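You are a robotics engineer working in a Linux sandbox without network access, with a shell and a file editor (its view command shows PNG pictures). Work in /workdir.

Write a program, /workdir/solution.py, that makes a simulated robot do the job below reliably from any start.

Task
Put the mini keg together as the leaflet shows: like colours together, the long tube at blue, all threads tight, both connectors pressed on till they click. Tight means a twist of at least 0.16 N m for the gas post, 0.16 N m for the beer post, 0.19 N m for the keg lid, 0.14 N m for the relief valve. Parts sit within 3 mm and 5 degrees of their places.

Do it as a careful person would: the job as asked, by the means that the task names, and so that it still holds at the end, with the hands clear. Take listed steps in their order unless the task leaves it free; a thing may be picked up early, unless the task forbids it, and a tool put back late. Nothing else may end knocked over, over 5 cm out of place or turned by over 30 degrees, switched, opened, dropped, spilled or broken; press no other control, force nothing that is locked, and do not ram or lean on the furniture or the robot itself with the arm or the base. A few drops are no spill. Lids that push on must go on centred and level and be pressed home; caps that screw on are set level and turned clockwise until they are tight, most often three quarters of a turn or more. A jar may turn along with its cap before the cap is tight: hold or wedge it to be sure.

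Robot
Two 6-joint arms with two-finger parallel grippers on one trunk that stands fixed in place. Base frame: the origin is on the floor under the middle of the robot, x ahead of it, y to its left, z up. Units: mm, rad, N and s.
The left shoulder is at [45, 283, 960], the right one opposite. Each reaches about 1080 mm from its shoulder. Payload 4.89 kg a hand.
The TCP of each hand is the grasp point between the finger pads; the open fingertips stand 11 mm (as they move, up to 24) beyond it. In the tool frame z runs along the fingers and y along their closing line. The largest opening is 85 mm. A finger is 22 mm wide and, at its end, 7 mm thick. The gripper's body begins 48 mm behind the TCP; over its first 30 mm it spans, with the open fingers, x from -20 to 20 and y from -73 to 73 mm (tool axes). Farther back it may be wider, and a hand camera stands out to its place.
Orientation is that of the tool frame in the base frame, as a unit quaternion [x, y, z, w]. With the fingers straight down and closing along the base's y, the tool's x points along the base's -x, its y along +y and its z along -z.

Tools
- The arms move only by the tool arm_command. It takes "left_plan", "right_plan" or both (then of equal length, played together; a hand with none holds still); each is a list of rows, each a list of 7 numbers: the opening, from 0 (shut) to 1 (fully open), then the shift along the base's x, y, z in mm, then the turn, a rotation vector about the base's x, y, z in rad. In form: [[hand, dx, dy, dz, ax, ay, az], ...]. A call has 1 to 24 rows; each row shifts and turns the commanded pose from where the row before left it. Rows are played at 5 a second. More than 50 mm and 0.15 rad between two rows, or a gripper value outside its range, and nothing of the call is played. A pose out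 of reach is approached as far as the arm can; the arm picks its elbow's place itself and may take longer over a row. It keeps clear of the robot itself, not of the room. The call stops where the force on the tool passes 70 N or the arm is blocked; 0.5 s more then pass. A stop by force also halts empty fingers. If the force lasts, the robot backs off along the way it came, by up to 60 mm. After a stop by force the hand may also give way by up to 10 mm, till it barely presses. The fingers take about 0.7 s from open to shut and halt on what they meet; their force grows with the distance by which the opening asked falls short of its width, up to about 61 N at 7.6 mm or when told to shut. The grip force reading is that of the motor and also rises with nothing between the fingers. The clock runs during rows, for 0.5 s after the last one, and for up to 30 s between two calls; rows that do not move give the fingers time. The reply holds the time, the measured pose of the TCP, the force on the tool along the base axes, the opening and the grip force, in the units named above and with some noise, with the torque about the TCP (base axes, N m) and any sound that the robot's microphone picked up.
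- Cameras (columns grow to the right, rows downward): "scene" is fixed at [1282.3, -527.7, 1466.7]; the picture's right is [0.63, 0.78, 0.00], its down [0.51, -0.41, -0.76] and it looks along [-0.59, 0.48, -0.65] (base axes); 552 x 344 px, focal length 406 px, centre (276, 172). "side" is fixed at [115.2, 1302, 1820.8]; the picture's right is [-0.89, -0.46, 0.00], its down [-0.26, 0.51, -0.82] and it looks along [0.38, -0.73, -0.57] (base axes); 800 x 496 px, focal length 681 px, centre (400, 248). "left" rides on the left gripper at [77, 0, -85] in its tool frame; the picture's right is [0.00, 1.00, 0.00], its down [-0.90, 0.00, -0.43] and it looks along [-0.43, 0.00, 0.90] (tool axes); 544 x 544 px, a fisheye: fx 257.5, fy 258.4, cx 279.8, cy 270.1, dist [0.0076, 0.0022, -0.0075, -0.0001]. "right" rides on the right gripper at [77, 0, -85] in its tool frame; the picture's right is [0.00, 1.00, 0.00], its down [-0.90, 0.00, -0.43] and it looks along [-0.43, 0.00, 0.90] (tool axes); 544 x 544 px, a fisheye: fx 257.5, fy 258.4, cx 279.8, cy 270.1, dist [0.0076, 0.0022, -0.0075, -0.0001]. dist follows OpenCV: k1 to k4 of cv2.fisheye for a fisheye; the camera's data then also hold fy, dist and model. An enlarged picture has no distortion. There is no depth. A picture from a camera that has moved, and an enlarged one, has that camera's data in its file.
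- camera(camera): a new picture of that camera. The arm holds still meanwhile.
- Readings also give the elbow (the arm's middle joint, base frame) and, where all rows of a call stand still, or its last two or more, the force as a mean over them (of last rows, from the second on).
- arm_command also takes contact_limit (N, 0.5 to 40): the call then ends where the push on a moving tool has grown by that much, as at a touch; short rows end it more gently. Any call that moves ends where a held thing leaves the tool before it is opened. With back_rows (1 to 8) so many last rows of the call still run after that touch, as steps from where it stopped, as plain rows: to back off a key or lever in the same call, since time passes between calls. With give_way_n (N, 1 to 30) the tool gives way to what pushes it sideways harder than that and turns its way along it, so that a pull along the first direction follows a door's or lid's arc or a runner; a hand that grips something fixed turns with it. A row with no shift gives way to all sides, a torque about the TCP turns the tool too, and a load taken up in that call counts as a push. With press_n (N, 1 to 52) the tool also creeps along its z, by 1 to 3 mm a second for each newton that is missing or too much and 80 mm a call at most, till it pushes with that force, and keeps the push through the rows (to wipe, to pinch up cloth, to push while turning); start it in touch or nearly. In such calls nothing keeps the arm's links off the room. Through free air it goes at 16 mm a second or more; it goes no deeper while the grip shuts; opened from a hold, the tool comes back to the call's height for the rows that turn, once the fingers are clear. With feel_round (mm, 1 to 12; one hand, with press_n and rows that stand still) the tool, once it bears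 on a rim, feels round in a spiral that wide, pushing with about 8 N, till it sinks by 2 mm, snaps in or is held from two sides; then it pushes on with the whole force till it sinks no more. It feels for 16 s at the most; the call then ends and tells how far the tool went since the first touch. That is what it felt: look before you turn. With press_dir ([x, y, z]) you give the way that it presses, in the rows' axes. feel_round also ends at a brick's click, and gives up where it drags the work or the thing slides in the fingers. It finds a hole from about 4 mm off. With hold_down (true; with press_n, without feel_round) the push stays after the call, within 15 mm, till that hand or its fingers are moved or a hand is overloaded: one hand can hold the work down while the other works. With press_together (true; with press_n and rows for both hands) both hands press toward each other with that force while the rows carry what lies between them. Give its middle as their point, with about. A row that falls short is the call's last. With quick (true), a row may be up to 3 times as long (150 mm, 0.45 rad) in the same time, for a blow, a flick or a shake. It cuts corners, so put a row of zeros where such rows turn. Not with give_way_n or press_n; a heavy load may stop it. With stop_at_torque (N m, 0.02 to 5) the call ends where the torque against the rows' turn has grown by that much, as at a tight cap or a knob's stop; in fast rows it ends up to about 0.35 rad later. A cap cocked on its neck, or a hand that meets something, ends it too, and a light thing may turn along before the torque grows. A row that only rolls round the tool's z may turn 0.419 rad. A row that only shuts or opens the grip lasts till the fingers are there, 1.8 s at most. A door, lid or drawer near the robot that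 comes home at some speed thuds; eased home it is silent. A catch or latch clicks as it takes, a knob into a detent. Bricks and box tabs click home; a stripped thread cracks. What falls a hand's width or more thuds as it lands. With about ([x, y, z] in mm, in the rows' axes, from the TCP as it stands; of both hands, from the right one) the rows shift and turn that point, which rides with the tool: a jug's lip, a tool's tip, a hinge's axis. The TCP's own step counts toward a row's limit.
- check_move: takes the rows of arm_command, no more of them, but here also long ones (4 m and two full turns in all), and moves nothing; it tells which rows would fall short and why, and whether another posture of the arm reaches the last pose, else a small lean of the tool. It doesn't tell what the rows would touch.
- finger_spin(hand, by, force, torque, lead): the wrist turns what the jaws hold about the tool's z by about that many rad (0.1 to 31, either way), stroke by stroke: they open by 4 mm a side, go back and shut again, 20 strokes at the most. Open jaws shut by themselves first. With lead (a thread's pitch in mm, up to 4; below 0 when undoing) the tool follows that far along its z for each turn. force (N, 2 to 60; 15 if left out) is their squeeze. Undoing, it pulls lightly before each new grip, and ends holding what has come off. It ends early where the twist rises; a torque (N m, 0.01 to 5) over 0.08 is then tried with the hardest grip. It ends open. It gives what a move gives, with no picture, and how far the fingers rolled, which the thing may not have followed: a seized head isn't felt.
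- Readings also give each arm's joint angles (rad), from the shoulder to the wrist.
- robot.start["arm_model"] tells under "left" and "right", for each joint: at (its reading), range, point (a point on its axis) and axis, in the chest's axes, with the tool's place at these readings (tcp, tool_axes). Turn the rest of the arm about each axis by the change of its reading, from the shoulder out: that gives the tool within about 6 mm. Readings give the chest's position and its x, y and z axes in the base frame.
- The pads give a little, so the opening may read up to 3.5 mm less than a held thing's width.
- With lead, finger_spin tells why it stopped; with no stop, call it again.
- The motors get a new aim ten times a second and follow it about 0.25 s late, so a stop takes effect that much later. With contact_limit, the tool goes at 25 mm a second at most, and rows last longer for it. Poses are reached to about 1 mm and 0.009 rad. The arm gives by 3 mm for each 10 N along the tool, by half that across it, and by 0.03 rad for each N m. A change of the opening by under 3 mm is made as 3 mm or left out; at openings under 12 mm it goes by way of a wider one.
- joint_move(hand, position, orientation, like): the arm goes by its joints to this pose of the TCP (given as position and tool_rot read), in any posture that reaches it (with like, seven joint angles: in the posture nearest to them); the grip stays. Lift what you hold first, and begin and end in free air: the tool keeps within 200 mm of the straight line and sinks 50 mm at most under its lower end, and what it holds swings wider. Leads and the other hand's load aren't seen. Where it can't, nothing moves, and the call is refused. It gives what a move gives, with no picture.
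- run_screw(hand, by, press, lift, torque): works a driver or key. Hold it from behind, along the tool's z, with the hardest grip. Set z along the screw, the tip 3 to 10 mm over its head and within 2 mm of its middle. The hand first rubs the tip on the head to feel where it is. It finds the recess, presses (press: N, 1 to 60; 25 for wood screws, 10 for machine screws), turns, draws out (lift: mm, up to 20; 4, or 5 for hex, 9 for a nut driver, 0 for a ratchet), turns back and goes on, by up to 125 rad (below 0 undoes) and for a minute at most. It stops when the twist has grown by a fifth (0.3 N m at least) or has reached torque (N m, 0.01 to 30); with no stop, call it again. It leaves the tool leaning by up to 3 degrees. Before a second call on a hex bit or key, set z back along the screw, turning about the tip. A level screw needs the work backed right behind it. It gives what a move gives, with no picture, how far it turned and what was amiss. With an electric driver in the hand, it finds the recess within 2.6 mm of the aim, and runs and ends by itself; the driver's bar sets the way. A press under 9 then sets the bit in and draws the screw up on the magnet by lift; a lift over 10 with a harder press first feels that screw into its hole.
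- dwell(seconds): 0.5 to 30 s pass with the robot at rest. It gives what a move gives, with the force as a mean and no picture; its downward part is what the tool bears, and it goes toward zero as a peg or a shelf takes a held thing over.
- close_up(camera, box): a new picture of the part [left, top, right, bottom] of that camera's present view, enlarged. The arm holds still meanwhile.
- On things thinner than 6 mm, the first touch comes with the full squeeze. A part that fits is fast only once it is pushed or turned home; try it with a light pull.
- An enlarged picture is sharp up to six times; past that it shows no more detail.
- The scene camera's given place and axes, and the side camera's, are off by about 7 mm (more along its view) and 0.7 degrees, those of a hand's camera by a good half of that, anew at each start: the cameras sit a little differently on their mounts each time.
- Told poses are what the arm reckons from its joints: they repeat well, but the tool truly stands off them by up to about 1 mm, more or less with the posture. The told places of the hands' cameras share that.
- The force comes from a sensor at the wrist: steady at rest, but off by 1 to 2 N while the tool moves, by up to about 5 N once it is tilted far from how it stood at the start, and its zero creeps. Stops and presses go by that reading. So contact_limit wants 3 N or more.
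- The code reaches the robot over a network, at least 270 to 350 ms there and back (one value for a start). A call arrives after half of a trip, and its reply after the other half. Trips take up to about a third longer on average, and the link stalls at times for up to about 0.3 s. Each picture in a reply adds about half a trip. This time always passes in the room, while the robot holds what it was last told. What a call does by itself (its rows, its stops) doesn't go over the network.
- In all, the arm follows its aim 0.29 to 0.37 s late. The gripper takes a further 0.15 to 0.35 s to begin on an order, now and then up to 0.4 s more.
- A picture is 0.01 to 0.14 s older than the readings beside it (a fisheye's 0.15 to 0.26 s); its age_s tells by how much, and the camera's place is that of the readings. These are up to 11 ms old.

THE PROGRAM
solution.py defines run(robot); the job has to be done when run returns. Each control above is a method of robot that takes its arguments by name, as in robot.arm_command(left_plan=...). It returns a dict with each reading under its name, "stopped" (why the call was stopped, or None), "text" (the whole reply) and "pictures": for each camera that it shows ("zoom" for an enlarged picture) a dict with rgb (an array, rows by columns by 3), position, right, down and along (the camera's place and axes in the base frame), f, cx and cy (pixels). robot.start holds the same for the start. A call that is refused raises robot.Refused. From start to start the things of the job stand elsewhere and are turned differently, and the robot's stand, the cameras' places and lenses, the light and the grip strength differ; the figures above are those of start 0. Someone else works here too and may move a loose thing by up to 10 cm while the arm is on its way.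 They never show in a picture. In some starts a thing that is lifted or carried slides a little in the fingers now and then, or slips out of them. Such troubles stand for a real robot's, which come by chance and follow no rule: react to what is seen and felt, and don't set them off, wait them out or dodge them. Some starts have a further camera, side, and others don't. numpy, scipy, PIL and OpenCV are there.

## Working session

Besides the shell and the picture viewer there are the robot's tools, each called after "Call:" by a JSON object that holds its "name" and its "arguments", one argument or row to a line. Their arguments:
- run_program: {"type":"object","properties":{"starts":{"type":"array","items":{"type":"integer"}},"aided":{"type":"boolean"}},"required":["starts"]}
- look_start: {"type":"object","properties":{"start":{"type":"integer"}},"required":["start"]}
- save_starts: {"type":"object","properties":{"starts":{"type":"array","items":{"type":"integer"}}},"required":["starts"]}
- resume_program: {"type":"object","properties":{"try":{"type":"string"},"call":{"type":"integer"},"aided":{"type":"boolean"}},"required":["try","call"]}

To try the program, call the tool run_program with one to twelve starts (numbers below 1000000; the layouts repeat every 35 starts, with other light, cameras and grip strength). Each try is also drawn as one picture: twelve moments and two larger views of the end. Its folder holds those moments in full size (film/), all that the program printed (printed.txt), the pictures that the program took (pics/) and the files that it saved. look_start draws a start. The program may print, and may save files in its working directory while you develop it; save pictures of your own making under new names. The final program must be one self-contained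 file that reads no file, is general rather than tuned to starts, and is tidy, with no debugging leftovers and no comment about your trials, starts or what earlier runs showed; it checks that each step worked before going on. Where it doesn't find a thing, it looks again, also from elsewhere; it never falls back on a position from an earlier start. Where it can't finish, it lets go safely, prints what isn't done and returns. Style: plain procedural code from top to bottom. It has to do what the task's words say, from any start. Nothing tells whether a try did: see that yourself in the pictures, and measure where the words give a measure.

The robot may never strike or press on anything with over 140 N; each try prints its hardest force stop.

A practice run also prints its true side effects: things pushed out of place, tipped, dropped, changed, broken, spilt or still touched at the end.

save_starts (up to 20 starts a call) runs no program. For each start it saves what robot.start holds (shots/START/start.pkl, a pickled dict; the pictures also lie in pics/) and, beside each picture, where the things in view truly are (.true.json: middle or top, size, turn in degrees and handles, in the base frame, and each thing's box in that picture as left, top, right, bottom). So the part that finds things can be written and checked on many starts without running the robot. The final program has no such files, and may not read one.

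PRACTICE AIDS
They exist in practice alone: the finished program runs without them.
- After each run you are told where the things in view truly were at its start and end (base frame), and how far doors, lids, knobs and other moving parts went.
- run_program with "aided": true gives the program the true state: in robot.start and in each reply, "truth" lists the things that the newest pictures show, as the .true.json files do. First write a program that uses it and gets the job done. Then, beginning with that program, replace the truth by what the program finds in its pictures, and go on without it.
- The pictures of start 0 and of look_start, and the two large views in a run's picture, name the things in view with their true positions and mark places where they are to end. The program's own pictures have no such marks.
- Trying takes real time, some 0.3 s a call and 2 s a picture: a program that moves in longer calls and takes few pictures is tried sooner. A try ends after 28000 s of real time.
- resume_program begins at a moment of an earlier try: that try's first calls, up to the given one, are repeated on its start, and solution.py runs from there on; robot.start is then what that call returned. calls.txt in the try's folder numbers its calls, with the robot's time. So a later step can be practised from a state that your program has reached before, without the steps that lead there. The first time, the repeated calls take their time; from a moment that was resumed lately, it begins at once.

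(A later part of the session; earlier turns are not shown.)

```bash
cd /workdir && cat src/4_find.py
```

```text
# ---------------------------------------------------------------- finding the boards and the leaflet

LEAFLET_SIZE = np.array([195.0, 420.0, 265.0])
PLAN_STEP = 6


def floor_plan(xs, ys, height):
    return grid(xs, ys, [height]).reshape(len(xs), len(ys), 3)


def table_map(views):
    """A plan of the table's top, and how far any picture shows each spot as wood, and as pale."""
    plan = floor_plan(np.arange(0, 1400, PLAN_STEP), np.arange(-1200, 1200, PLAN_STEP), TABLE + BOARD_SIZE[2])
    wood, pale = np.zeros((2,) + plan.shape[:2], np.float32)
    for view in views:
        colours = sample(cv2.GaussianBlur(view["rgb"], (0, 0), 0.8), project(view, plan))
        warm, yellow = np.moveaxis(hues(colours) - np.float32(view["cast"]), -1, 0)
        wood = np.maximum(wood, ramp(warm, 0.1, 0.17) * ramp(yellow, 0.18, 0.28) * (colours[..., 0] > 70))
        pale = np.maximum(pale, ramp(warm, 0.09, 0.04) * ramp(yellow - warm, 0.02, 0.1) * (colours[..., 1] > 110))
    return plan, wood, pale


def find_oblongs(plan, within, around, size):
    """Poses of oblongs that have one look within them and another round them, best first."""
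    cells = floor_plan(*[np.arange(-48, 49) * PLAN_STEP] * 2, 0)
    turns = circle(72)[:36]
    scores = []
    for turn in turns:
        depth = depth_in(about(2, turn), size, cells)
        inner, outer = depth > 0, (depth < -5) & (depth > -40)
        scores.append(cv2.filter2D(np.float32(within), -1, inner / inner.sum())
                      * cv2.filter2D(np.float32(around), -1, outer / outer.sum()))
    scores = np.array(scores)
    while scores.max() > 0.35:
        turn, row, column = np.unravel_index(scores.argmax(), scores.shape)
        yield frame(plan[row, column], turns[turn] * UP)
        scores[:, length(plan - plan[row, column]) < 300] = 0


def guess_boards(views):
    """Rough poses of the two boards, or of fewer."""
    plan, wood, pale = table_map(views)
    boards = list(itertools.islice(find_oblongs(plan, pale * (1 - wood), wood, BOARD_SIZE), 5))
    return [board for board in boards if length(board[:3, 3] - boards[0][:3, 3]) < 900][:2]


def work_frame():
    """The pose midway between the boards, with x pointing away from the robot."""
    first, second = (board[:3, 3] for board in cell["boards"])
    ahead = np.cross(first - second, UP)
    ahead *= np.sign(dot(ahead, first))
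    return frame((first + second) / 2, np.arctan2(ahead[1], ahead[0]) * UP)


def facing_away(pose):
    return pose @ about(2, np.pi * (dot(pose[:3, 0], work_frame()[:3, 0]) < 0))


def board_edges(view, eye, count=40):
    corners = np.array([(1, 1, 0), (-1, 1, 0), (-1, -1, 0), (1, -1, 0)]) * BOARD_SIZE / 2
    return straight_edges(np.stack([corners, np.roll(corners, -1, axis=0)], axis=1), eye, count, (MINT, PLAIN))


def colour_cast(views, board):
    """How a camera shifts the hues, by the look of a board."""
    spots = carry(board, grid(np.arange(-100, 101, 5), np.arange(-50, 51, 5), [0]))
    colours = np.concatenate([sample(view["rgb"], project(view, spots)[None])[0] for view in views])
    colours = colours[(colours.min(axis=1) > 60) & (colours.max(axis=1) < 250)]
    return np.median(hues(colours), axis=0) - (-0.08, 0.16) if len(colours) > 20 else np.zeros(2)


def boss(radius, height, pose=np.eye(4)):
    return lathe([(0, radius, MINT), (height, radius, MINT), (height, 0, MINT)], pose)


def boss_poses(board):
    """Where a board's holders stand: the tube's on the side away from the keg, then the poppet's."""
    outward = np.sign(dot(board[:3, 1], board[:3, 3] - work_frame()[:3, 3]))
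    return board @ frame([(90, 40 * outward, 0), (90, -40 * outward, 0)])


def boss_clouds(board):
    for_tube, for_poppet = boss_poses(board)
    return skin([boss(11.5, 18, for_tube), boss(8.5, 8, for_poppet)], 2)[0]


def surroundings_cloud():
    """Points on a bank at either end of the work area, beyond which other furniture may stand."""
    profile = np.array([(570, z) for z in range(0, 120, 12)] + [(y, 120 + max(y - 750, 0)) for y in range(570, 950, 12)])
    return carry(work_frame(), np.array([(x, side * y, z) for x in range(-500, 500, 15) for side in (-1, 1) for y, z in profile]))


def leaflet_cloud(views):
    """Points on the leaflet, which leans back behind the keg; on a broad wall there if it is not made out."""
    plan, wood, pale = table_map(views)
    local = carry(inverse(work_frame()), plan)
    behind = (local[..., 0] > 120) & (length(local) < 650) & (ground(plan, 10) == TABLE)
    before = 2 * np.maximum(wood, ground(plan, 10) > TABLE) * ramp(local[..., 0], 500, 200)
    stand = next(find_oblongs(plan, (1 - wood) * behind, before, LEAFLET_SIZE), None)
    half = 400 if stand is None else LEAFLET_SIZE[1] / 2 + 10
    stand = work_frame() @ frame((300, 0, 0)) if stand is None else facing_away(stand)
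    panel = grid([-LEAFLET_SIZE[0] / 2], np.arange(-half, half + 1, 8), np.arange(-8, LEAFLET_SIZE[2], 8))
    return carry(stand, panel + np.outer(panel[:, 2], (0.5, 0, 0)))


# ---------------------------------------------------------------- finding the parts

def stances(name):
    """The ways in which a thing may rest: rows of its lean, its roll and the paint that gives it away."""
    paint = RED if name.startswith("gas") else BLUE
    return {"keg": [(0, 0, RED), (0, 0, BLUE)],
            "tube": [(0, 0, DARK), (87, 0, METAL), (180, 0, METAL)],
            "poppet": [(tilt, 0, METAL) for tilt in (0, 60, 90, 180)],
            "post": [(tilt, 0, paint) for tilt in (0, 90, 110)],
            "lid": [(0, 0, METAL)],
            "valve": [(tilt, 0, GREEN) for tilt in (0, 90, 180)],
            "connector": [(0, 0, paint), (180, 0, paint)] + [(tilt, roll, paint) for tilt in (85, 105) for roll in (-20, 200)],
            }[cell["things"][name]["kind"]]


def search_maps(view, name):
    """Paint maps in which all that is not table or board counts as metal, and known things are blanked."""
    maps = view["maps"] / np.float32(255)
    light = cv2.GaussianBlur(view["rgb"][..., 1].astype(np.float32), (0, 0), 0.8) + 12
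    board = np.zeros(light.shape, np.uint8)
    for pose in cell["boards"]:
        blot(board, view, carry(pose, grid(np.linspace(-128, 128, 65), np.linspace(-78, 78, 40), (0, -7))), 3, 1)
    window = int(70 * view["focal"][0] / (view["pose"][2, 3] - TABLE))
    bare = ndimage.grey_closing(light * board, window) + 1
    maps[METAL] = np.where(board, np.maximum((1 - maps[MINT]) * (light < 255), 0.7 * ramp(light / bare, 0.9, 0.7)), maps.sum(axis=0).clip(0, 1))
    unknown = view["free"].copy()
    rims = np.concatenate([carry(pose, board_edges(view, UP, 200)[0]) for pose in cell["boards"]])
    blot(maps[METAL], view, np.concatenate([rims, rims - BOARD_SIZE[2] * UP]), 1.3, 0.25)
    for cloud in known_clouds([name])[1:]:
        blot(unknown, view, cloud, 2 if len(cloud) < 1500 else 6, 0)
    return maps * unknown


def guesses(view, maps, name, near, radius):
    """Poses in which a thing's paints fall on the right colours of one picture, with scores."""
    thing = cell["things"][name]
    points, normals, paints = thing["marks"]
    eye, scale = view["pose"][:3, 3], pixels_per_mm(view, near)
    size = length(points.std(axis=0))
    keen = np.stack([cv2.GaussianBlur(layer, (0, 0), 0.06 * size * scale)
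                     - cv2.blur(layer, (int(4 * size * scale),) * 2) for layer in maps[:METAL + 1]])
    found = []
    for tilt, roll, key in stances(name):
        stance = about(1, tilt * DEG) @ about(2, roll * DEG)
        telling = points[(paints == key) & (normals @ stance[2, :3] > -0.1) & ~hidden(thing["shape"], points, 1e4 * stance[2, :3])]
        anchor, extent = telling.mean(axis=0), length((telling @ stance[:2, :3].T).std(axis=0))
        turns = circle(1 if tilt % 180 == 0 and len(thing["shape"]) == 1 else 36)
        poses = about(2, turns) @ stance @ frame(-anchor)
        height = -carry(poses[0], thing["cloud"])[:, 2].min()
        blobs = ndimage.uniform_filter(ndimage.uniform_filter(keen[key], extent * scale), extent * scale)
        rows, columns = np.nonzero((blobs == ndimage.maximum_filter(blobs, 1.5 * extent * scale)) & (blobs > 0.05))
        for peak in np.argsort(-blobs[rows, columns])[:10]:
            ray = view["pose"][:3, :3] @ np.append(((columns[peak], rows[peak]) - view["centre"]) / view["focal"], 1)
            spot = eye + ray * (TABLE + 5 + height - eye[2]) / ray[2]
            spot = eye + ray * (ground(spot) + height - eye[2]) / ray[2]
            if length((spot - near)[:2]) > radius or abs(point(inverse(work_frame()), spot)[1]) > 560:
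                continue
            shifts = grid(*[np.linspace(-0.3, 0.3, 5) * extent] * 2, [0])
            trials = frame(spot + shifts)[:, None] @ poses
            facing = np.maximum(normals @ np.swapaxes(poses[:, :3, :3], 1, 2) @ unit(-ray), 0)
            pixels = np.clip(project(view, carry(trials, points)) + 0.5, 0, np.array(keen.shape[:0:-1]) - 1).astype(int)
            scores = (keen[paints, pixels[..., 1], pixels[..., 0]] * facing).sum(axis=-1) / facing.sum(axis=-1)
            for _ in range(min(len(turns), 2)):
                shift, turn = np.unravel_index(scores.argmax(), scores.shape)
                found.append((scores[shift, turn], trials[shift, turn]))
                scores[:, abs(wrap(turns - turns[turn])) < 1.2] = -1
    return found


def paint_match(views, maps, thing, pose):
    """How well a thing's paints agree with pictures, from 0 to 1."""
    points, normals, paints = thing["marks"]
    values, weights = [], []
    for view, layers in zip(views, maps):
        eye = point(inverse(pose), view["pose"][:3, 3])
        pixels = project(view, carry(pose, points))[None]
        values.append(np.choose(paints, [sample(layer, pixels)[0] for layer in layers]))
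        shows = ~hidden(thing["shape"], points, eye) * sample(view["free"], pixels)[0]
        weights.append(np.maximum(dot(normals, unit(eye - points)), 0) * shows)
    return np.sum(np.multiply(values, weights)) / (np.sum(weights) + 2)


def best_roll(views, maps, shape, pose):
    """A connector's pose, turned about its axis till its barb lies on metal beside its body."""
    rolls = pose @ about(2, circle(24))
    barb = carry(rolls, skin(shape[1:], 3)[0])
    scores = np.zeros(len(rolls))
    for view, layers in zip(views, maps):
        metal = layers[METAL].copy()
        blot(metal, view, carry(pose, skin(shape[:1], 2)[0]), 2, 0.4)
        scores += sample(metal, project(view, barb)).mean(axis=1)
        scores += [2 * find_edges(view, shape_edges(shape[1:], 1.5), roll, 2, 0)[3].sum() / 100 for roll in rolls]
    return rolls[scores.argmax()]


def shape_edges(shape, spacing):
    return lambda view, eye: outline(shape, eye, spacing)


def settle(views, name, pose, reaches):
    """Fits a resting thing to pictures, from a pose near its true one."""
    thing = cell["things"][name]
    middle = thing["cloud"].mean(axis=0)
    stands = abs(pose[2, 2]) > 0.999 and name != "lid"
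    spread = (6, 6, 1, 0.003, 0.003, 0.2) if stands else (5, 5, 5, 0.2, 0.2, 0.4)
    spacing = max(1.0, 0.06 * length(thing["cloud"].std(axis=0)[:2]))
    return fit(views, shape_edges(thing["shape"], spacing), pose, middle, np.array(spread), reaches)


def ground_gap(name, pose):
    cloud = carry(pose, cell["things"][name]["cloud"])
    return np.min(cloud[:, 2] - ground(cloud, -2.5))


def weigh(views, maps, name, pose):
    """Fits a guess to the pictures; gives its score and its pose."""
    thing = cell["things"][name]
    pose, match = settle(views, name, pose, (8, 4, 2) if name in ("keg", "lid") else (4, 2))
    return match * paint_match(views, maps, thing, pose) * ramp(abs(ground_gap(name, pose)), 12, 3), pose


def variations(views, maps, name, pose):
    """Other poses to try for a thing that seems to lie at one."""
    thing = cell["things"][name]
    if name.endswith("connector"):
        return [best_roll(views, maps, thing["shape"], pose)]
    if name == "lid":
        return frame(pose[:3, 3] + revolve(circle(6), 9, 0))
    if thing["kind"] not in ("poppet", "tube") or abs(pose[2, 2]) > 0.9:
        return []
    middle = thing["cloud"].mean(axis=0)
    centre = point(pose, middle)
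    level = frame((*centre[:2], ground(centre) + 5), np.arctan2(pose[1, 2], pose[0, 2]) * UP)
    changes = grid((-5, 0, 5), (-0.2, 0.2, np.pi - 0.2, np.pi + 0.2))
    return level @ frame(np.outer(changes[:, 0], (1, 0, 0))) @ about(2, changes[:, 1]) @ about(1, np.pi / 2) @ frame(-middle)


def apart(name, found):
    """Of scored poses, the best one at each place, best first."""
    middle = cell["things"][name]["cloud"].mean(axis=0)
    kept = []
    for score, pose in sorted(found, key=lambda candidate: -candidate[0]):
        if all(length(point(pose, middle) - point(other, middle)) > 20 for _, other in kept):
            kept.append((score, pose))
    return kept


def search(views, name, near, radius):
    """The poses near a point at which pictures may show a thing, with scores, best first."""
    maps = [search_maps(view, name) for view in views]
    poses = [] if cell["things"][name]["pose"] is None else [cell["things"][name]["pose"]]
    for view, layers in zip(views, maps):
        poses += [pose for _, pose in sorted(guesses(view, layers, name, near, radius), key=lambda guess: -guess[0])[:8]]
    found = apart(name, [weigh(views, maps, name, pose) for pose in poses])
    for _, pose in found[:3]:
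        found += [weigh(views, maps, name, other) for other in variations(views, maps, name, pose)]
    return apart(name, found)


def heart(name, pose):
    """The point of a thing to aim a camera at."""
    top = cell["things"][name]["shape"][0]["z"].max()
    return point(pose, (top if name == "keg" else max(top / 2, top - 30)) * UP)


def inspect(name, pose):
    """Looks closely, from two sides, where a thing should be; keeps its pose if it is there."""
    thing = cell["things"][name]
    radius = {"keg": 85, "long tube": 60}.get(name, 50)
    for _ in range(2):
        target, views = heart(name, pose), []
        for _ in range(2):
            views += look_with_any_hand(target, 200, radius, views)
        thing["pose"] = pose
        found = search(views, name, target, 1.3 * radius) if len(views) == 2 else []
        thing["pose"] = None
        if not found or found[0][0] < 0.07:
            return False
        pose, match = settle(views, name, found[0][1], (1.5, 0.7))
        print("  inspect", name, [round(f[0], 2) for f in found[:3]], round(match, 2), heart(name, pose), round(ground_gap(name, pose), 1))  # DEBUG
        if length(heart(name, pose) - target) < 0.6 * radius:
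            if found[0][0] + match > 0.38:
                thing["pose"] = shifted(pose, -np.clip(ground_gap(name, pose), -3, 3) * (name != "keg") * UP)
            break
    return thing["pose"] is not None


def look_with_any_hand(target, distance, radius, others=(), slant=20 * DEG):
    """A list of one view of a point, or of none."""
    near = nearest_hand(target)
    for hand in [cell["holder"]] if cell["held"] else [near, OTHER[near]]:
        view = look(hand, target, distance, radius, others, slant)
        if view:
            return [view]
    return []


def survey(centre, spacing):
    """Wide views of the table round a point."""
    views = []
    for corner in np.array([(-0.8, -1, 0), (-0.8, 1, 0), (1, 1, 0), (1, -1, 0)]):
        views += look_with_any_hand(centre + spacing * work_frame()[:3, :3] @ corner, 340, 165, slant=12 * DEG)
    return views


def find_in(views, name, near, radius):
    """Checks the likeliest places at which wide views show a thing."""
    found = search(views, name, near, radius) if views else []
    cell["things"][name]["pose"] = None
    return any(inspect(name, pose) for score, pose in found[:4] if score > 0.03)


def find_again(name, pose):
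    """Finds a thing where it was last, else near there, else anywhere on the table."""
    return inspect(name, pose) or find_near(name, heart(name, pose))


def find_near(name, near):
    views = look_with_any_hand(near, 340, 165, slant=12 * DEG)
    return find_in(views + look_with_any_hand(near, 340, 165, views), name, near, 200) or find_anywhere(name, near)


def find_anywhere(name, near):
    centres = sorted(carry(work_frame(), grid([0], (-340, 0, 340), [0])), key=lambda centre: length(centre - near))
    return any(find_in(survey(centre, 115), name, centre, 330) for centre in centres)


def find_boards():
    """Finds the two boards in the first pictures, else in further ones; gives those pictures."""
    views = [make_view(picture, camera_pose(picture)) for picture in cell["robot"].start["pictures"].values()]
    cell["boards"] = guess_boards(views)
    for hand, swing in itertools.product(HANDS, (0, 0.7)):
        if len(cell["boards"]) == 2:
            break
        lookout = frame(shoulder(hand), swing * SIDE[hand] * UP) @ frame((480, 0, 220)) @ DOWNWARD @ about(1, -0.3)
        if travel(hand, lookout, rest=2):
            for camera in (hand, "scene"):
                picture = cell["robot"].camera(camera=camera)["pictures"][camera]
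                views.append(make_view(picture, camera_pose(picture)))
            cell["boards"] = guess_boards(views)
    return views


def find_everything():
    """Finds boards, leaflet, keg and parts; tells whether the work can begin."""
    first_views = find_boards()
    if len(cell["boards"]) < 2:
        return False
    cell["fixtures"] = [surroundings_cloud(), leaflet_cloud([]), carry(work_frame(), grid(*[np.arange(-200, 201, 20)] * 2, [150]))]
    surveys = []
    for number, board in enumerate(cell["boards"]):
        views = survey(board[:3, 3], 95)
        for hand in {view["hand"] for view in views}:
            cell["cast"][hand] = colour_cast([view for view in views if view["hand"] == hand], board)
        for view in views:
            view.update(cast=cell["cast"][view["hand"]], maps=paint_maps(view["rgb"], cell["cast"][view["hand"]]))
        spread = np.array([20, 20, 1e-3, 1e-5, 1e-5, 0.1])
        cell["boards"][number] = facing_away(fit(views, board_edges, board, np.zeros(3), spread, (30, 20, 10, 5, 2.5, 1.5))[0])
        surveys.append(views)
    cell["fixtures"][1:] = [boss_clouds(board) for board in cell["boards"]] + [leaflet_cloud(first_views + sum(surveys, []))]

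    middle = point(work_frame(), PLATE * UP)
    if not (find_in(look_with_any_hand(middle, 340, 170), "keg", middle, 300) or find_anywhere("keg", middle)):
        return False
    blue = [sum(search_maps(view, None)[BLUE].mean() for view in views) for views in surveys]
    gas_side, beer_side = np.argsort(blue)
    holder = boss_poses(cell["boards"][beer_side])[0]
    cell["fixtures"].append(carry(holder, skin([boss(11.5, 35)], 2)[0]))
    inspect("long tube", holder)
    for side, names in ((beer_side, ("beer connector", "beer post", "valve", "beer poppet")),
                        (gas_side, ("gas connector", "gas post", "lid", "short tube", "gas poppet"))):
        for name in names:
            find_in(surveys[side], name, cell["boards"][side][:3, 3], 290)
    for name in reversed(PARTS):
        if cell["things"][name]["pose"] is None:
            find_anywhere(name, middle)
    return True
```

```bash
cd /workdir && cat src/5_plan.py src/6_handle.py
```

```text
# ---------------------------------------------------------------- planning grips

# Where the jaws may bear on a part: from and to which distance under its top, and its width there.
GRIP_ZONES = {"tube": [(7.5, 40, 7.7)], "poppet": [(6.5, 24, 9.4)], "post": [(24, 42, 27.4), (2.5, 18.5, 17)],
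              "lid": [(13, 29, 57.8)], "valve": [(2, 13, 25.2), (14.5, 25.5, 16)],
              "connector": [(28.5, 41.5, 31), (2, 27, 25)]}
GRIP_TILTS = np.array([0, 15, 30, 45, 55, 62, 70, 80, 90, 105, 120, 135, 150, -15, -30, -45, -60, -75, -90, -105, -120, -135]) * DEG
PAD_HALF, PAD_LENGTH = 10.9, 37.0


def grips(name):
    """Ways to hold a part: its pose in the tool frame, the jaws' gap, the tool's tilt to it and a price."""
    thing = cell["things"][name]
    top = thing["shape"][0]["z"].max()
    body = skin(thing["shape"][:1], 1.5)[0]
    found = []
    for (upper, lower, width), tilt, reach in itertools.product(GRIP_ZONES[thing["kind"]], GRIP_TILTS, (2.9, 3.8, 5.5, 8, 10.9)):
        tip = fingertip(width)
        turn = about(1, np.pi - tilt)
        deeper = turn[:3, 0] * (-1 if tilt >= 0 else 1)
        heights = np.arange(top - lower - 12, top - upper + 12)
        poses = frame(tip * UP + deeper * (PAD_HALF * abs(np.cos(tilt)) - reach) - np.outer(heights, turn[:3, 2])) @ turn
        x, _, z = np.moveaxis(carry(poses, np.outer(np.arange(top - lower, top - upper, 0.5), UP)), -1, 0)
        firmness = np.clip(np.min([PAD_HALF - abs(x), tip - z, z - tip + PAD_LENGTH], axis=0), 0, 4).sum(axis=1) / 2
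        x, _, z = np.moveaxis(carry(poses, body[abs(body[:, 1]) > width / 2 + 0.6]), -1, 0)
        firmness[np.any((abs(x) < PAD_HALF + 1.8) & (z < tip + 1.8), axis=1)] = 0
        good = np.flatnonzero(firmness >= max(6, min(0.7 * firmness.max(), 32)))
        for index in np.unique(good[[0, len(good) // 2, -1]]) if len(good) else ():
            found.append({"pose": poses[index], "width": width, "tilt": tilt, "price": 25 / min(firmness[index], 45)})
    return found


def wide_opening(width):
    return max(width + 10, 19)


def hand_gaps(hand, poses, width, tree):
    """The gaps that a hand leaves, open or shut, to things and to the ground; none where it can't reach."""
    gaps = np.full((2, len(poses)), -1.0)
    balls = np.concatenate([hand_balls(width), hand_balls(wide_opening(width))[:-5]])
    centres = carry(poses, balls[:, :3])
    gaps[1] = np.min(centres[..., 2] - balls[:, 3] - ground(centres, balls[:, 3] + 1), axis=1)
    usable = (gaps[1] > 0) & (strain(hand, poses) < 1)
    if usable.any():
        gaps[0, usable] = ball_clearance(hand, poses[usable], balls, tree, False)
    return gaps


def cheapest(hand, poses, width, tree, rise):
    """Of tool poses, the one that is safest to open or shut the jaws at and rise from: its price and itself."""
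    gap, _ = hand_gaps(hand, poses, width, tree)
    effort = np.maximum(strain(hand, poses), strain(hand, shifted(poses, rise * UP)))
    prices = 4 / np.clip(gap, 0.1, 12) + effort ** 2 + 0.05 * abs(posture(hand, poses)[0][:, 1:]).sum(axis=1)
    prices[(gap < 0.7) | (effort >= 1)] = np.inf
    return prices.min(), poses[prices.argmin()]


def levelled(pose):
    """A pose turned about its own axis till its y is level."""
    return pose @ about(2, np.arctan2(pose[2, 1], pose[2, 0]))


def picks(hand, name, pose, choices):
    """The grips with which a hand can take a part that lies at a pose: price, tool pose and grip, best first."""
    barbs = [carry(pose, skin([body], 2)[0]) for body in cell["things"][name]["shape"][1:]]
    tree = cKDTree(np.concatenate([obstacles(hand, [name]).data] + barbs), balanced_tree=False)
    rolls = levelled(pose) @ about(2, circle(24))
    found = []
    for grip in choices:
        price, tool = cheapest(hand, rolls @ inverse(grip["pose"]), grip["width"], tree, 50)
        if price < np.inf:
            price += 2.5 * cell["things"][name]["failed"].count((hand, grip["tilt"]))
            found.append((price + grip["price"] + 0.3 * abs(tool[2, 1]) + 0.3 * (np.pi - lean(tool)), tool, grip))
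    return sorted(found, key=lambda option: option[0])


def seat_pose(name, height):
    return cell["things"]["keg"]["pose"] @ frame(PARTS[name].port + height * UP)


def setting(hand, name, grip, tree):
    """The best way to set a part on its seat with a grip: the price, and the tool's pose when it may let go."""
    part = PARTS[name]
    poses = seat_pose(name, part.safe) @ about(2, circle(36)) @ inverse(grip["pose"])
    price, tool = cheapest(hand, poses, grip["width"], tree, part.mouth - part.safe + 25)
    tip_hidden = cell["things"][name]["kind"] in ("tube", "poppet") and abs(grip["tilt"] - 33 * DEG) < 17 * DEG
    price += tip_hidden * (4 if name.endswith("tube") else 0.7)
    return price + 0.5 * abs(grip["tilt"]) + 2 * (grip["tilt"] < -5 * DEG), tool


def direct_plans(hand, name, pose):
    """The picks after which a part can go straight to its seat: price, tool pose and grip, best first."""
    tree = obstacles(hand, [name])
    choices = [grip for grip in cell["things"][name]["grips"] if -20 * DEG < grip["tilt"] < 85 * DEG]
    found = [(price + setting(hand, name, grip, tree)[0], tool, grip) for price, tool, grip in picks(hand, name, pose, choices)]
    return sorted((option for option in found if option[0] < np.inf), key=lambda option: option[0])


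def free_spots(hand, name):
    """Roomy places on the boards within easy reach of a hand, best first."""
    spots = np.concatenate([carry(board, grid(np.arange(-90, 61, 15), np.arange(-40, 41, 20), [0])) for board in cell["boards"]])
    others = np.concatenate(known_clouds([name])[1:])
    room = cKDTree(others[:, :2]).query(spots[:, :2])[0]
    keg_room = length((spots - cell["things"]["keg"]["pose"][:3, 3])[:, :2])
    prices = 0.4 * np.maximum(length(spots - shoulder(hand)) - 760, 0) - np.minimum(room, 90) - 0.2 * np.minimum(keg_room, 280)
    for _ in range(4):
        best = np.argmin(np.where(room > 30, prices, np.inf))
        yield spots[best]
        prices[length(spots - spots[best]) < 40] = np.inf


def lay_downs(hand, name, grip, spot):
    """Ways to put a held part down on a spot, upright or else lying: price and tool pose, best first."""
    thing = cell["things"][name]
    tree = obstacles(hand, [name])
    stands = thing["kind"] not in ("tube", "poppet") and abs(grip["tilt"]) < 72 * DEG
    tool_lean = grip["tilt"] if stands else grip["tilt"] - np.copysign(np.pi / 2, grip["tilt"])
    tools = about(2, circle(24)) @ DOWNWARD @ about(1, tool_lean)
    clouds = carry(tools @ grip["pose"], thing["cloud"])
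    tools = frame(spot - np.column_stack([clouds[..., :2].mean(axis=1), clouds[..., 2].min(axis=1) - 0.5])) @ tools
    outward = unit((spot - shoulder(hand)) * (1, 1, 0))
    found = [(cheapest(hand, tool[None], grip["width"], tree, 50)[0] + (not stands) * 2
              + dot((tool @ grip["pose"])[:3, 2], outward), tool) for tool in tools]
    return sorted((option for option in found if option[0] < np.inf), key=lambda option: option[0])


def staging(hand, name, grip):
    """A tool pose at which to put a part down so that it can be taken afresh for its seat, or None."""
    for spot in free_spots(hand, name):
        for _, tool in lay_downs(hand, name, grip, spot)[:6:2]:
            if any(direct_plans(other, name, shifted(tool @ grip["pose"], -0.5 * UP)) for other in (hand, OTHER[hand])):
                return tool
    return None


def plan_pick(name):
    """How to take a part: hand, tool pose, grip, and whether it can then go straight to its seat; or None."""
    thing = cell["things"][name]
    if "grips" not in thing:
        thing["grips"] = grips(name)
    near = nearest_hand(thing["pose"][:3, 3])
    direct = [(price + 2.5 * (hand != near), hand, tool, grip) for hand in (near, OTHER[near])
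              for price, tool, grip in direct_plans(hand, name, thing["pose"])[:1]]
    best = min(direct, key=lambda option: option[0], default=(np.inf,))
    if best[0] > 9:
        for hand in (near, OTHER[near]):
            tried = set()
            for price, tool, grip in picks(hand, name, thing["pose"], thing["grips"]):
                if grip["tilt"] not in tried and price + 5 < best[0]:
                    tried.add(grip["tilt"])
                    if staging(hand, name, dict(grip, pose=inverse(tool) @ thing["pose"])) is not None:
                        return hand, tool, grip, False
    return (*best[1:], True) if direct else None


# ---------------------------------------------------------------- taking and putting down

def standoff(hand, tool, opening):
    """A pose near a grip from which the open hand can go straight in, and to which it can back out."""
    back = -tool[:3, 2]
    ways = unit(np.array([back, UP, back + UP, back * (1, 1, 0.2)]))
    paths = frame(ways[:, None] * np.arange(3, 46, 3)[:, None]) @ tool
    gaps = ball_clearance(hand, paths, hand_balls(opening), obstacles(hand), False)
    return paths[np.argmax(np.minimum(gaps.min(axis=1), 2.5) + 0.03 * gaps[:, -1] - 5 * (strain(hand, paths[:, -1]) > 1)), -1]


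def still_there(hand, name):
    """A last look before the jaws go round a part; follows a small shift."""
    thing = cell["things"][name]
    target = heart(name, thing["pose"])
    view = snapshot(hand, target, 42)
    spread = np.array([1, 1, 1, 0.01, 0.01, 0.01])
    pose, match = fit([view], shape_edges(thing["shape"], 1), thing["pose"], heart(name, np.eye(4)), spread, (3, 1.5, 0.7))
    paint = paint_match([view], [search_maps(view, name)], thing, pose)
    print("  still there", name, round(match, 2), round(paint, 2), heart(name, pose) - target)  # DEBUG
    return match > 0.15


def holds(hand, width):
    return width - 4 < jaw_gap(hand) < width + 2.5


def take(hand, name, tool, grip):
    """Grips a part and lifts it; tells whether the hand then holds it."""
    thing = cell["things"][name]
    opening = wide_opening(grip["width"])
    start = standoff(hand, tool, opening)
    set_jaws(hand, opening)
    if not travel(hand, start, rest=2) or not still_there(hand, name):
        return False
    near = shifted(tool, 0.1 * (start[:3, 3] - tool[:3, 3]))
    if move(hand, near, speed=5, contact_limit=8):
        move(hand, start, speed=15)
        return False
    tips = fingertip(grip["width"]) * UP
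    steer(hand, tips, point(tool, tips))
    set_jaws(hand, grip["width"] - 9)
    print("  gripped", name, jaw_gap(hand), cell["reading"][hand + "_wrist_force"], tool_pose(hand)[:3, 3] - tool[:3, 3])  # DEBUG
    if not holds(hand, grip["width"]):
        set_jaws(hand, max(opening, jaw_gap(hand) + 6))
        move(hand, start, speed=15)
        return False
    thing.update(grip=inverse(tool_pose(hand)) @ thing["pose"], width=grip["width"])
    thing["grip"] = squared(thing["grip"])
    thing["pose"] = None
    cell.update(held=name, holder=hand)
    nudge(hand, 50 * UP, speed=10, rest=2)
    return holds(hand, grip["width"]) and measure_grip(name, [grip_view(hand, name)])


def squared(grip):
    """A part's pose in the tool frame once the jaws have centred it and lined it up."""
    axis = grip[:3, 2]
    pose = frame(turn=np.cross(axis, unit(axis * (1, 0, 1)))) @ grip
    pose[:3, 3] = grip[:3, 3] * (1, 0, 1)
    return pose


def grip_tilt(grip):
    return np.arctan2(grip[0, 2], -grip[2, 2])


def grip_view(hand, name):
    """A picture of a held part, with the camera's pose in the tool frame."""
    view = snapshot(hand, heart(name, tool_pose(hand) @ cell["things"][name]["grip"]), 40)
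    return dict(view, pose=inverse(view["tool"]) @ view["pose"], free=view["beside fingers"])


def fit_in_jaws(views, thing, grip, pinch, freedom):
    """Fits a held part, which can only slide and swing between the pads; gives the match and its pose."""
    def edges(_, eye):
        points, tangents, across, paints = outline(thing["shape"], point(inverse(grip), eye), 0.7)
        return carry(grip, points), tangents @ grip[:3, :3].T, across @ grip[:3, :3].T, paints

    skew = 0.4 / max(length(grip[:3, 3] - pinch), 25)
    spread = np.array([freedom, 0.4, freedom, skew, 0.05 * freedom, skew])
    moved, match = fit(views, edges, np.eye(4), pinch, spread, (2.5, 1.2, 0.6))
    return match, moved @ grip


def find_tip(views, shape, grip):
    """Swings a held tube about its flange till its far end lies where the pictures show it."""
    top = shape[0]["z"].max()
    flange = point(grip, top * UP)
    misses = grid(np.arange(-0.2 * top, 0.2 * top, 0.5), (-0.8, -0.4, 0, 0.4, 0.8))
    poses = frame(flange, misses @ [(0, 1, 0), np.cross(grip[:3, 2], (0, 1, 0))] / top) @ frame(-flange) @ grip
    scores = -0.04 * np.minimum(abs(misses) / (3, 1), 1).sum(axis=1)
    for view in views:
        columns = outline(shape, point(inverse(grip), view["pose"][:3, 3]), 0.6)
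        end = [column[columns[0][:, 2] < 2.1] for column in columns]
        for index, pose in enumerate(poses):
            _, _, miss, strength = find_edges(view, lambda *_: end, pose, 1, 0)
            scores[index] += np.sum(strength * np.exp(-0.5 * (miss / 0.35) ** 2)) / (len(miss) + 3) / len(views)
    print("  tip", misses[scores.argmax()], scores.max().round(2), scores[abs(misses[:, 0] - misses[scores.argmax(), 0]) > 2.5].max().round(2))  # DEBUG
    return poses[scores.argmax()]


def measure_grip(name, views):
    """Sees how a part sits in the jaws; tells whether it is there."""
    thing = cell["things"][name]
    known = squared(thing["grip"])
    pinch = point(known, point(inverse(known), (0, 0, fingertip(thing["width"]) - 5)) * UP)
    match, grip = fit_in_jaws(views, thing, known, pinch, 0.7)
    first = match  # DEBUG
    swings = np.arange(-3, 4) * 4 / max(length(known[:3, 3] - pinch), 22)
    slips = grid((-4, 0, 4), [0], (-4, 0, 4), [0], swings, [0])
    others = [fit_in_jaws(views[-1:], thing, trial, pinch, 1.5)
              for trial in frame(pinch + slips[:, :3], slips[:, 3:]) @ frame(-pinch) @ known]
    slipped = max(others, key=lambda found: found[0] - 0.004 * length(found[1][:3, 3] - grip[:3, 3]))
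    slipped = fit_in_jaws(views, thing, slipped[1], pinch, 0.7)
    if slipped[0] > 1.2 * match:
        match, grip = slipped
    if thing["kind"] == "tube" and len(views) > 1:
        grip = find_tip(views, thing["shape"], grip)
    print("  in hand", name, round(first, 2), round(slipped[0], 2), grip[:3, 3] - known[:3, 3], turn_between(known, grip) / DEG, (turn_between(known, slipped[1])[1] / DEG).round(1))  # DEBUG
    [keep("grip " + name, dict(view, known=known), thing["shape"], grip) for view in views]  # DEBUG
    if match > 0.12:
        thing["grip"] = grip
    return match > 0.12


def held_grip(name):
    thing = cell["things"][name]
    return {"pose": thing["grip"], "width": thing["width"], "tilt": grip_tilt(thing["grip"])}


def let_go(hand):
    """Opens the jaws and backs away from what they held."""
    thing = cell["things"][cell["held"]]
    thing["pose"] = tool_pose(hand) @ thing["grip"]
    cell["held"] = None
    set_jaws(hand, wide_opening(thing["width"]))
    move(hand, standoff(hand, tool_pose(hand), jaw_gap(hand)), speed=10)


def put_down(hand, name):
    """Leaves a held part on a board, if it can in such a way that the next grip will suit its seat."""
    grip = held_grip(name)
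    anyhow = (tool for spot in free_spots(hand, name) for _, tool in lay_downs(hand, name, grip, spot)[:2])
    for tool in itertools.chain([staging(hand, name, grip)], anyhow):
        if tool is not None and travel(hand, shifted(tool, 30 * UP)):
            if not nudge(hand, -26 * UP, speed=4, contact_limit=5):
                nudge(hand, -8 * UP, speed=0.7, contact_limit=3)
            let_go(hand)
        if not cell["held"] or not holds(hand, grip["width"]):
            return
    raise GivingUp(f"there is no place to put the {name} down")


def move_keg(shift):
    """Lifts the keg a little, by its neck or by the lid once that is on, and sets it down elsewhere.

    The jaws close along the line through the keg's middle, so that it cannot swing between them.
    """
    keg = cell["things"]["keg"]
    width, tips = (57.8, 7) if inside(keg["shape"], NECK + 18 * UP) else (50, 2.7)
    yaws, tilts = (grid((-15, 0, 15, 165, 180, 195), (-15, 0, 15)) * DEG).T
    tools = (keg["pose"] @ frame(NECK + np.outer(tips + PAD_HALF * abs(tilts), UP)) @ about(2, yaws)
             @ DOWNWARD @ about(1, tilts) @ frame(-fingertip(width) * UP))
    beside_neck = carry(keg["pose"], keg["cloud"][length((keg["cloud"] - NECK)[:, :2]) > width / 2 + 1])
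    tree = cKDTree(np.concatenate(known_clouds(["keg"]) + [beside_neck]))
    options = [(cheapest(hand, tool[None], width, tree, 55)[0] + abs(np.sin(yaw)) + abs(tilt), tool, hand)
               for hand in HANDS for tool, yaw, tilt in zip(tools, yaws, tilts)
               if strain(hand, shifted(tool, shift + 55 * UP)) < 1]
    price, tool, hand = min(options, key=lambda option: option[0], default=(np.inf, None, None))
    print("  move keg", shift, price, hand)  # DEBUG
    if price == np.inf:
        return
    set_jaws(hand, wide_opening(width))
    if not travel(hand, shifted(tool, 55 * UP), rest=2):
        return
    tool = inverse(keg["pose"]) @ tool
    if sight_keg(hand, NECK, keg["shape"]) and not nudge(hand, -51 * UP, speed=5, contact_limit=6):
        steer(hand, np.zeros(3), (keg["pose"] @ tool)[:3, 3])
        set_jaws(hand, width - 9)
        if holds(hand, width):
            start = tool_pose(hand)[:3, 3]
            nudge(hand, 9 * UP, speed=3, rest=2)
            nudge(hand, shift, speed=5, contact_limit=10)
            nudge(hand, (start - tool_pose(hand)[:3, 3] - 1.5) * UP, speed=2, contact_limit=12)
            keg["pose"] = shifted(keg["pose"], (tool_pose(hand)[:3, 3] - start) * (1, 1, 0))
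    back_off(hand)
    find_keg_again()
    tell(cell["robot"], "keg")  # DEBUG


def back_off(hand):
    set_jaws(hand, jaw_gap(hand) + 10)
    nudge(hand, 55 * UP, speed=10)


def keg_strain(shifts):
    """For shifts of the keg, how hard its farthest port would be to reach from straight above."""
    over_ports = carry(cell["things"]["keg"]["pose"], np.array([GAS_PORT + 112 * UP, BEER_PORT + 112 * UP, NECK + 90 * UP]))
    tools = frame(over_ports + shifts[:, None]) @ DOWNWARD
    return np.min([strain(hand, tools) for hand in HANDS], axis=0).max(axis=1)


def draw_keg_near():
    """Moves the keg, no farther than needed, to where all its ports can be reached from above."""
    for _ in range(3):
        if keg_strain(np.zeros((1, 3))) < 0.9:
            return
        centre = cell["things"]["keg"]["pose"][:3, 3]
        shifts = grid(*[np.arange(-200, 201, 5)] * 2, [0])
        others = np.concatenate(known_clouds(["keg"]) + [carry(board, board_edges(None, UP)[0]) for board in cell["boards"]])
        room = cKDTree(others[:, :2]).query(centre[:2] + np.multiply.outer((0.4, 0.7, 1), shifts[:, :2]))[0].min(axis=0) - 87
        prices = length(shifts) + 2 * np.maximum(60 - room, 0) + 1000 * (np.maximum(keg_strain(shifts) - 0.7, 0) + (room < 8))
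        move_keg(shifts[prices.argmin()])
```

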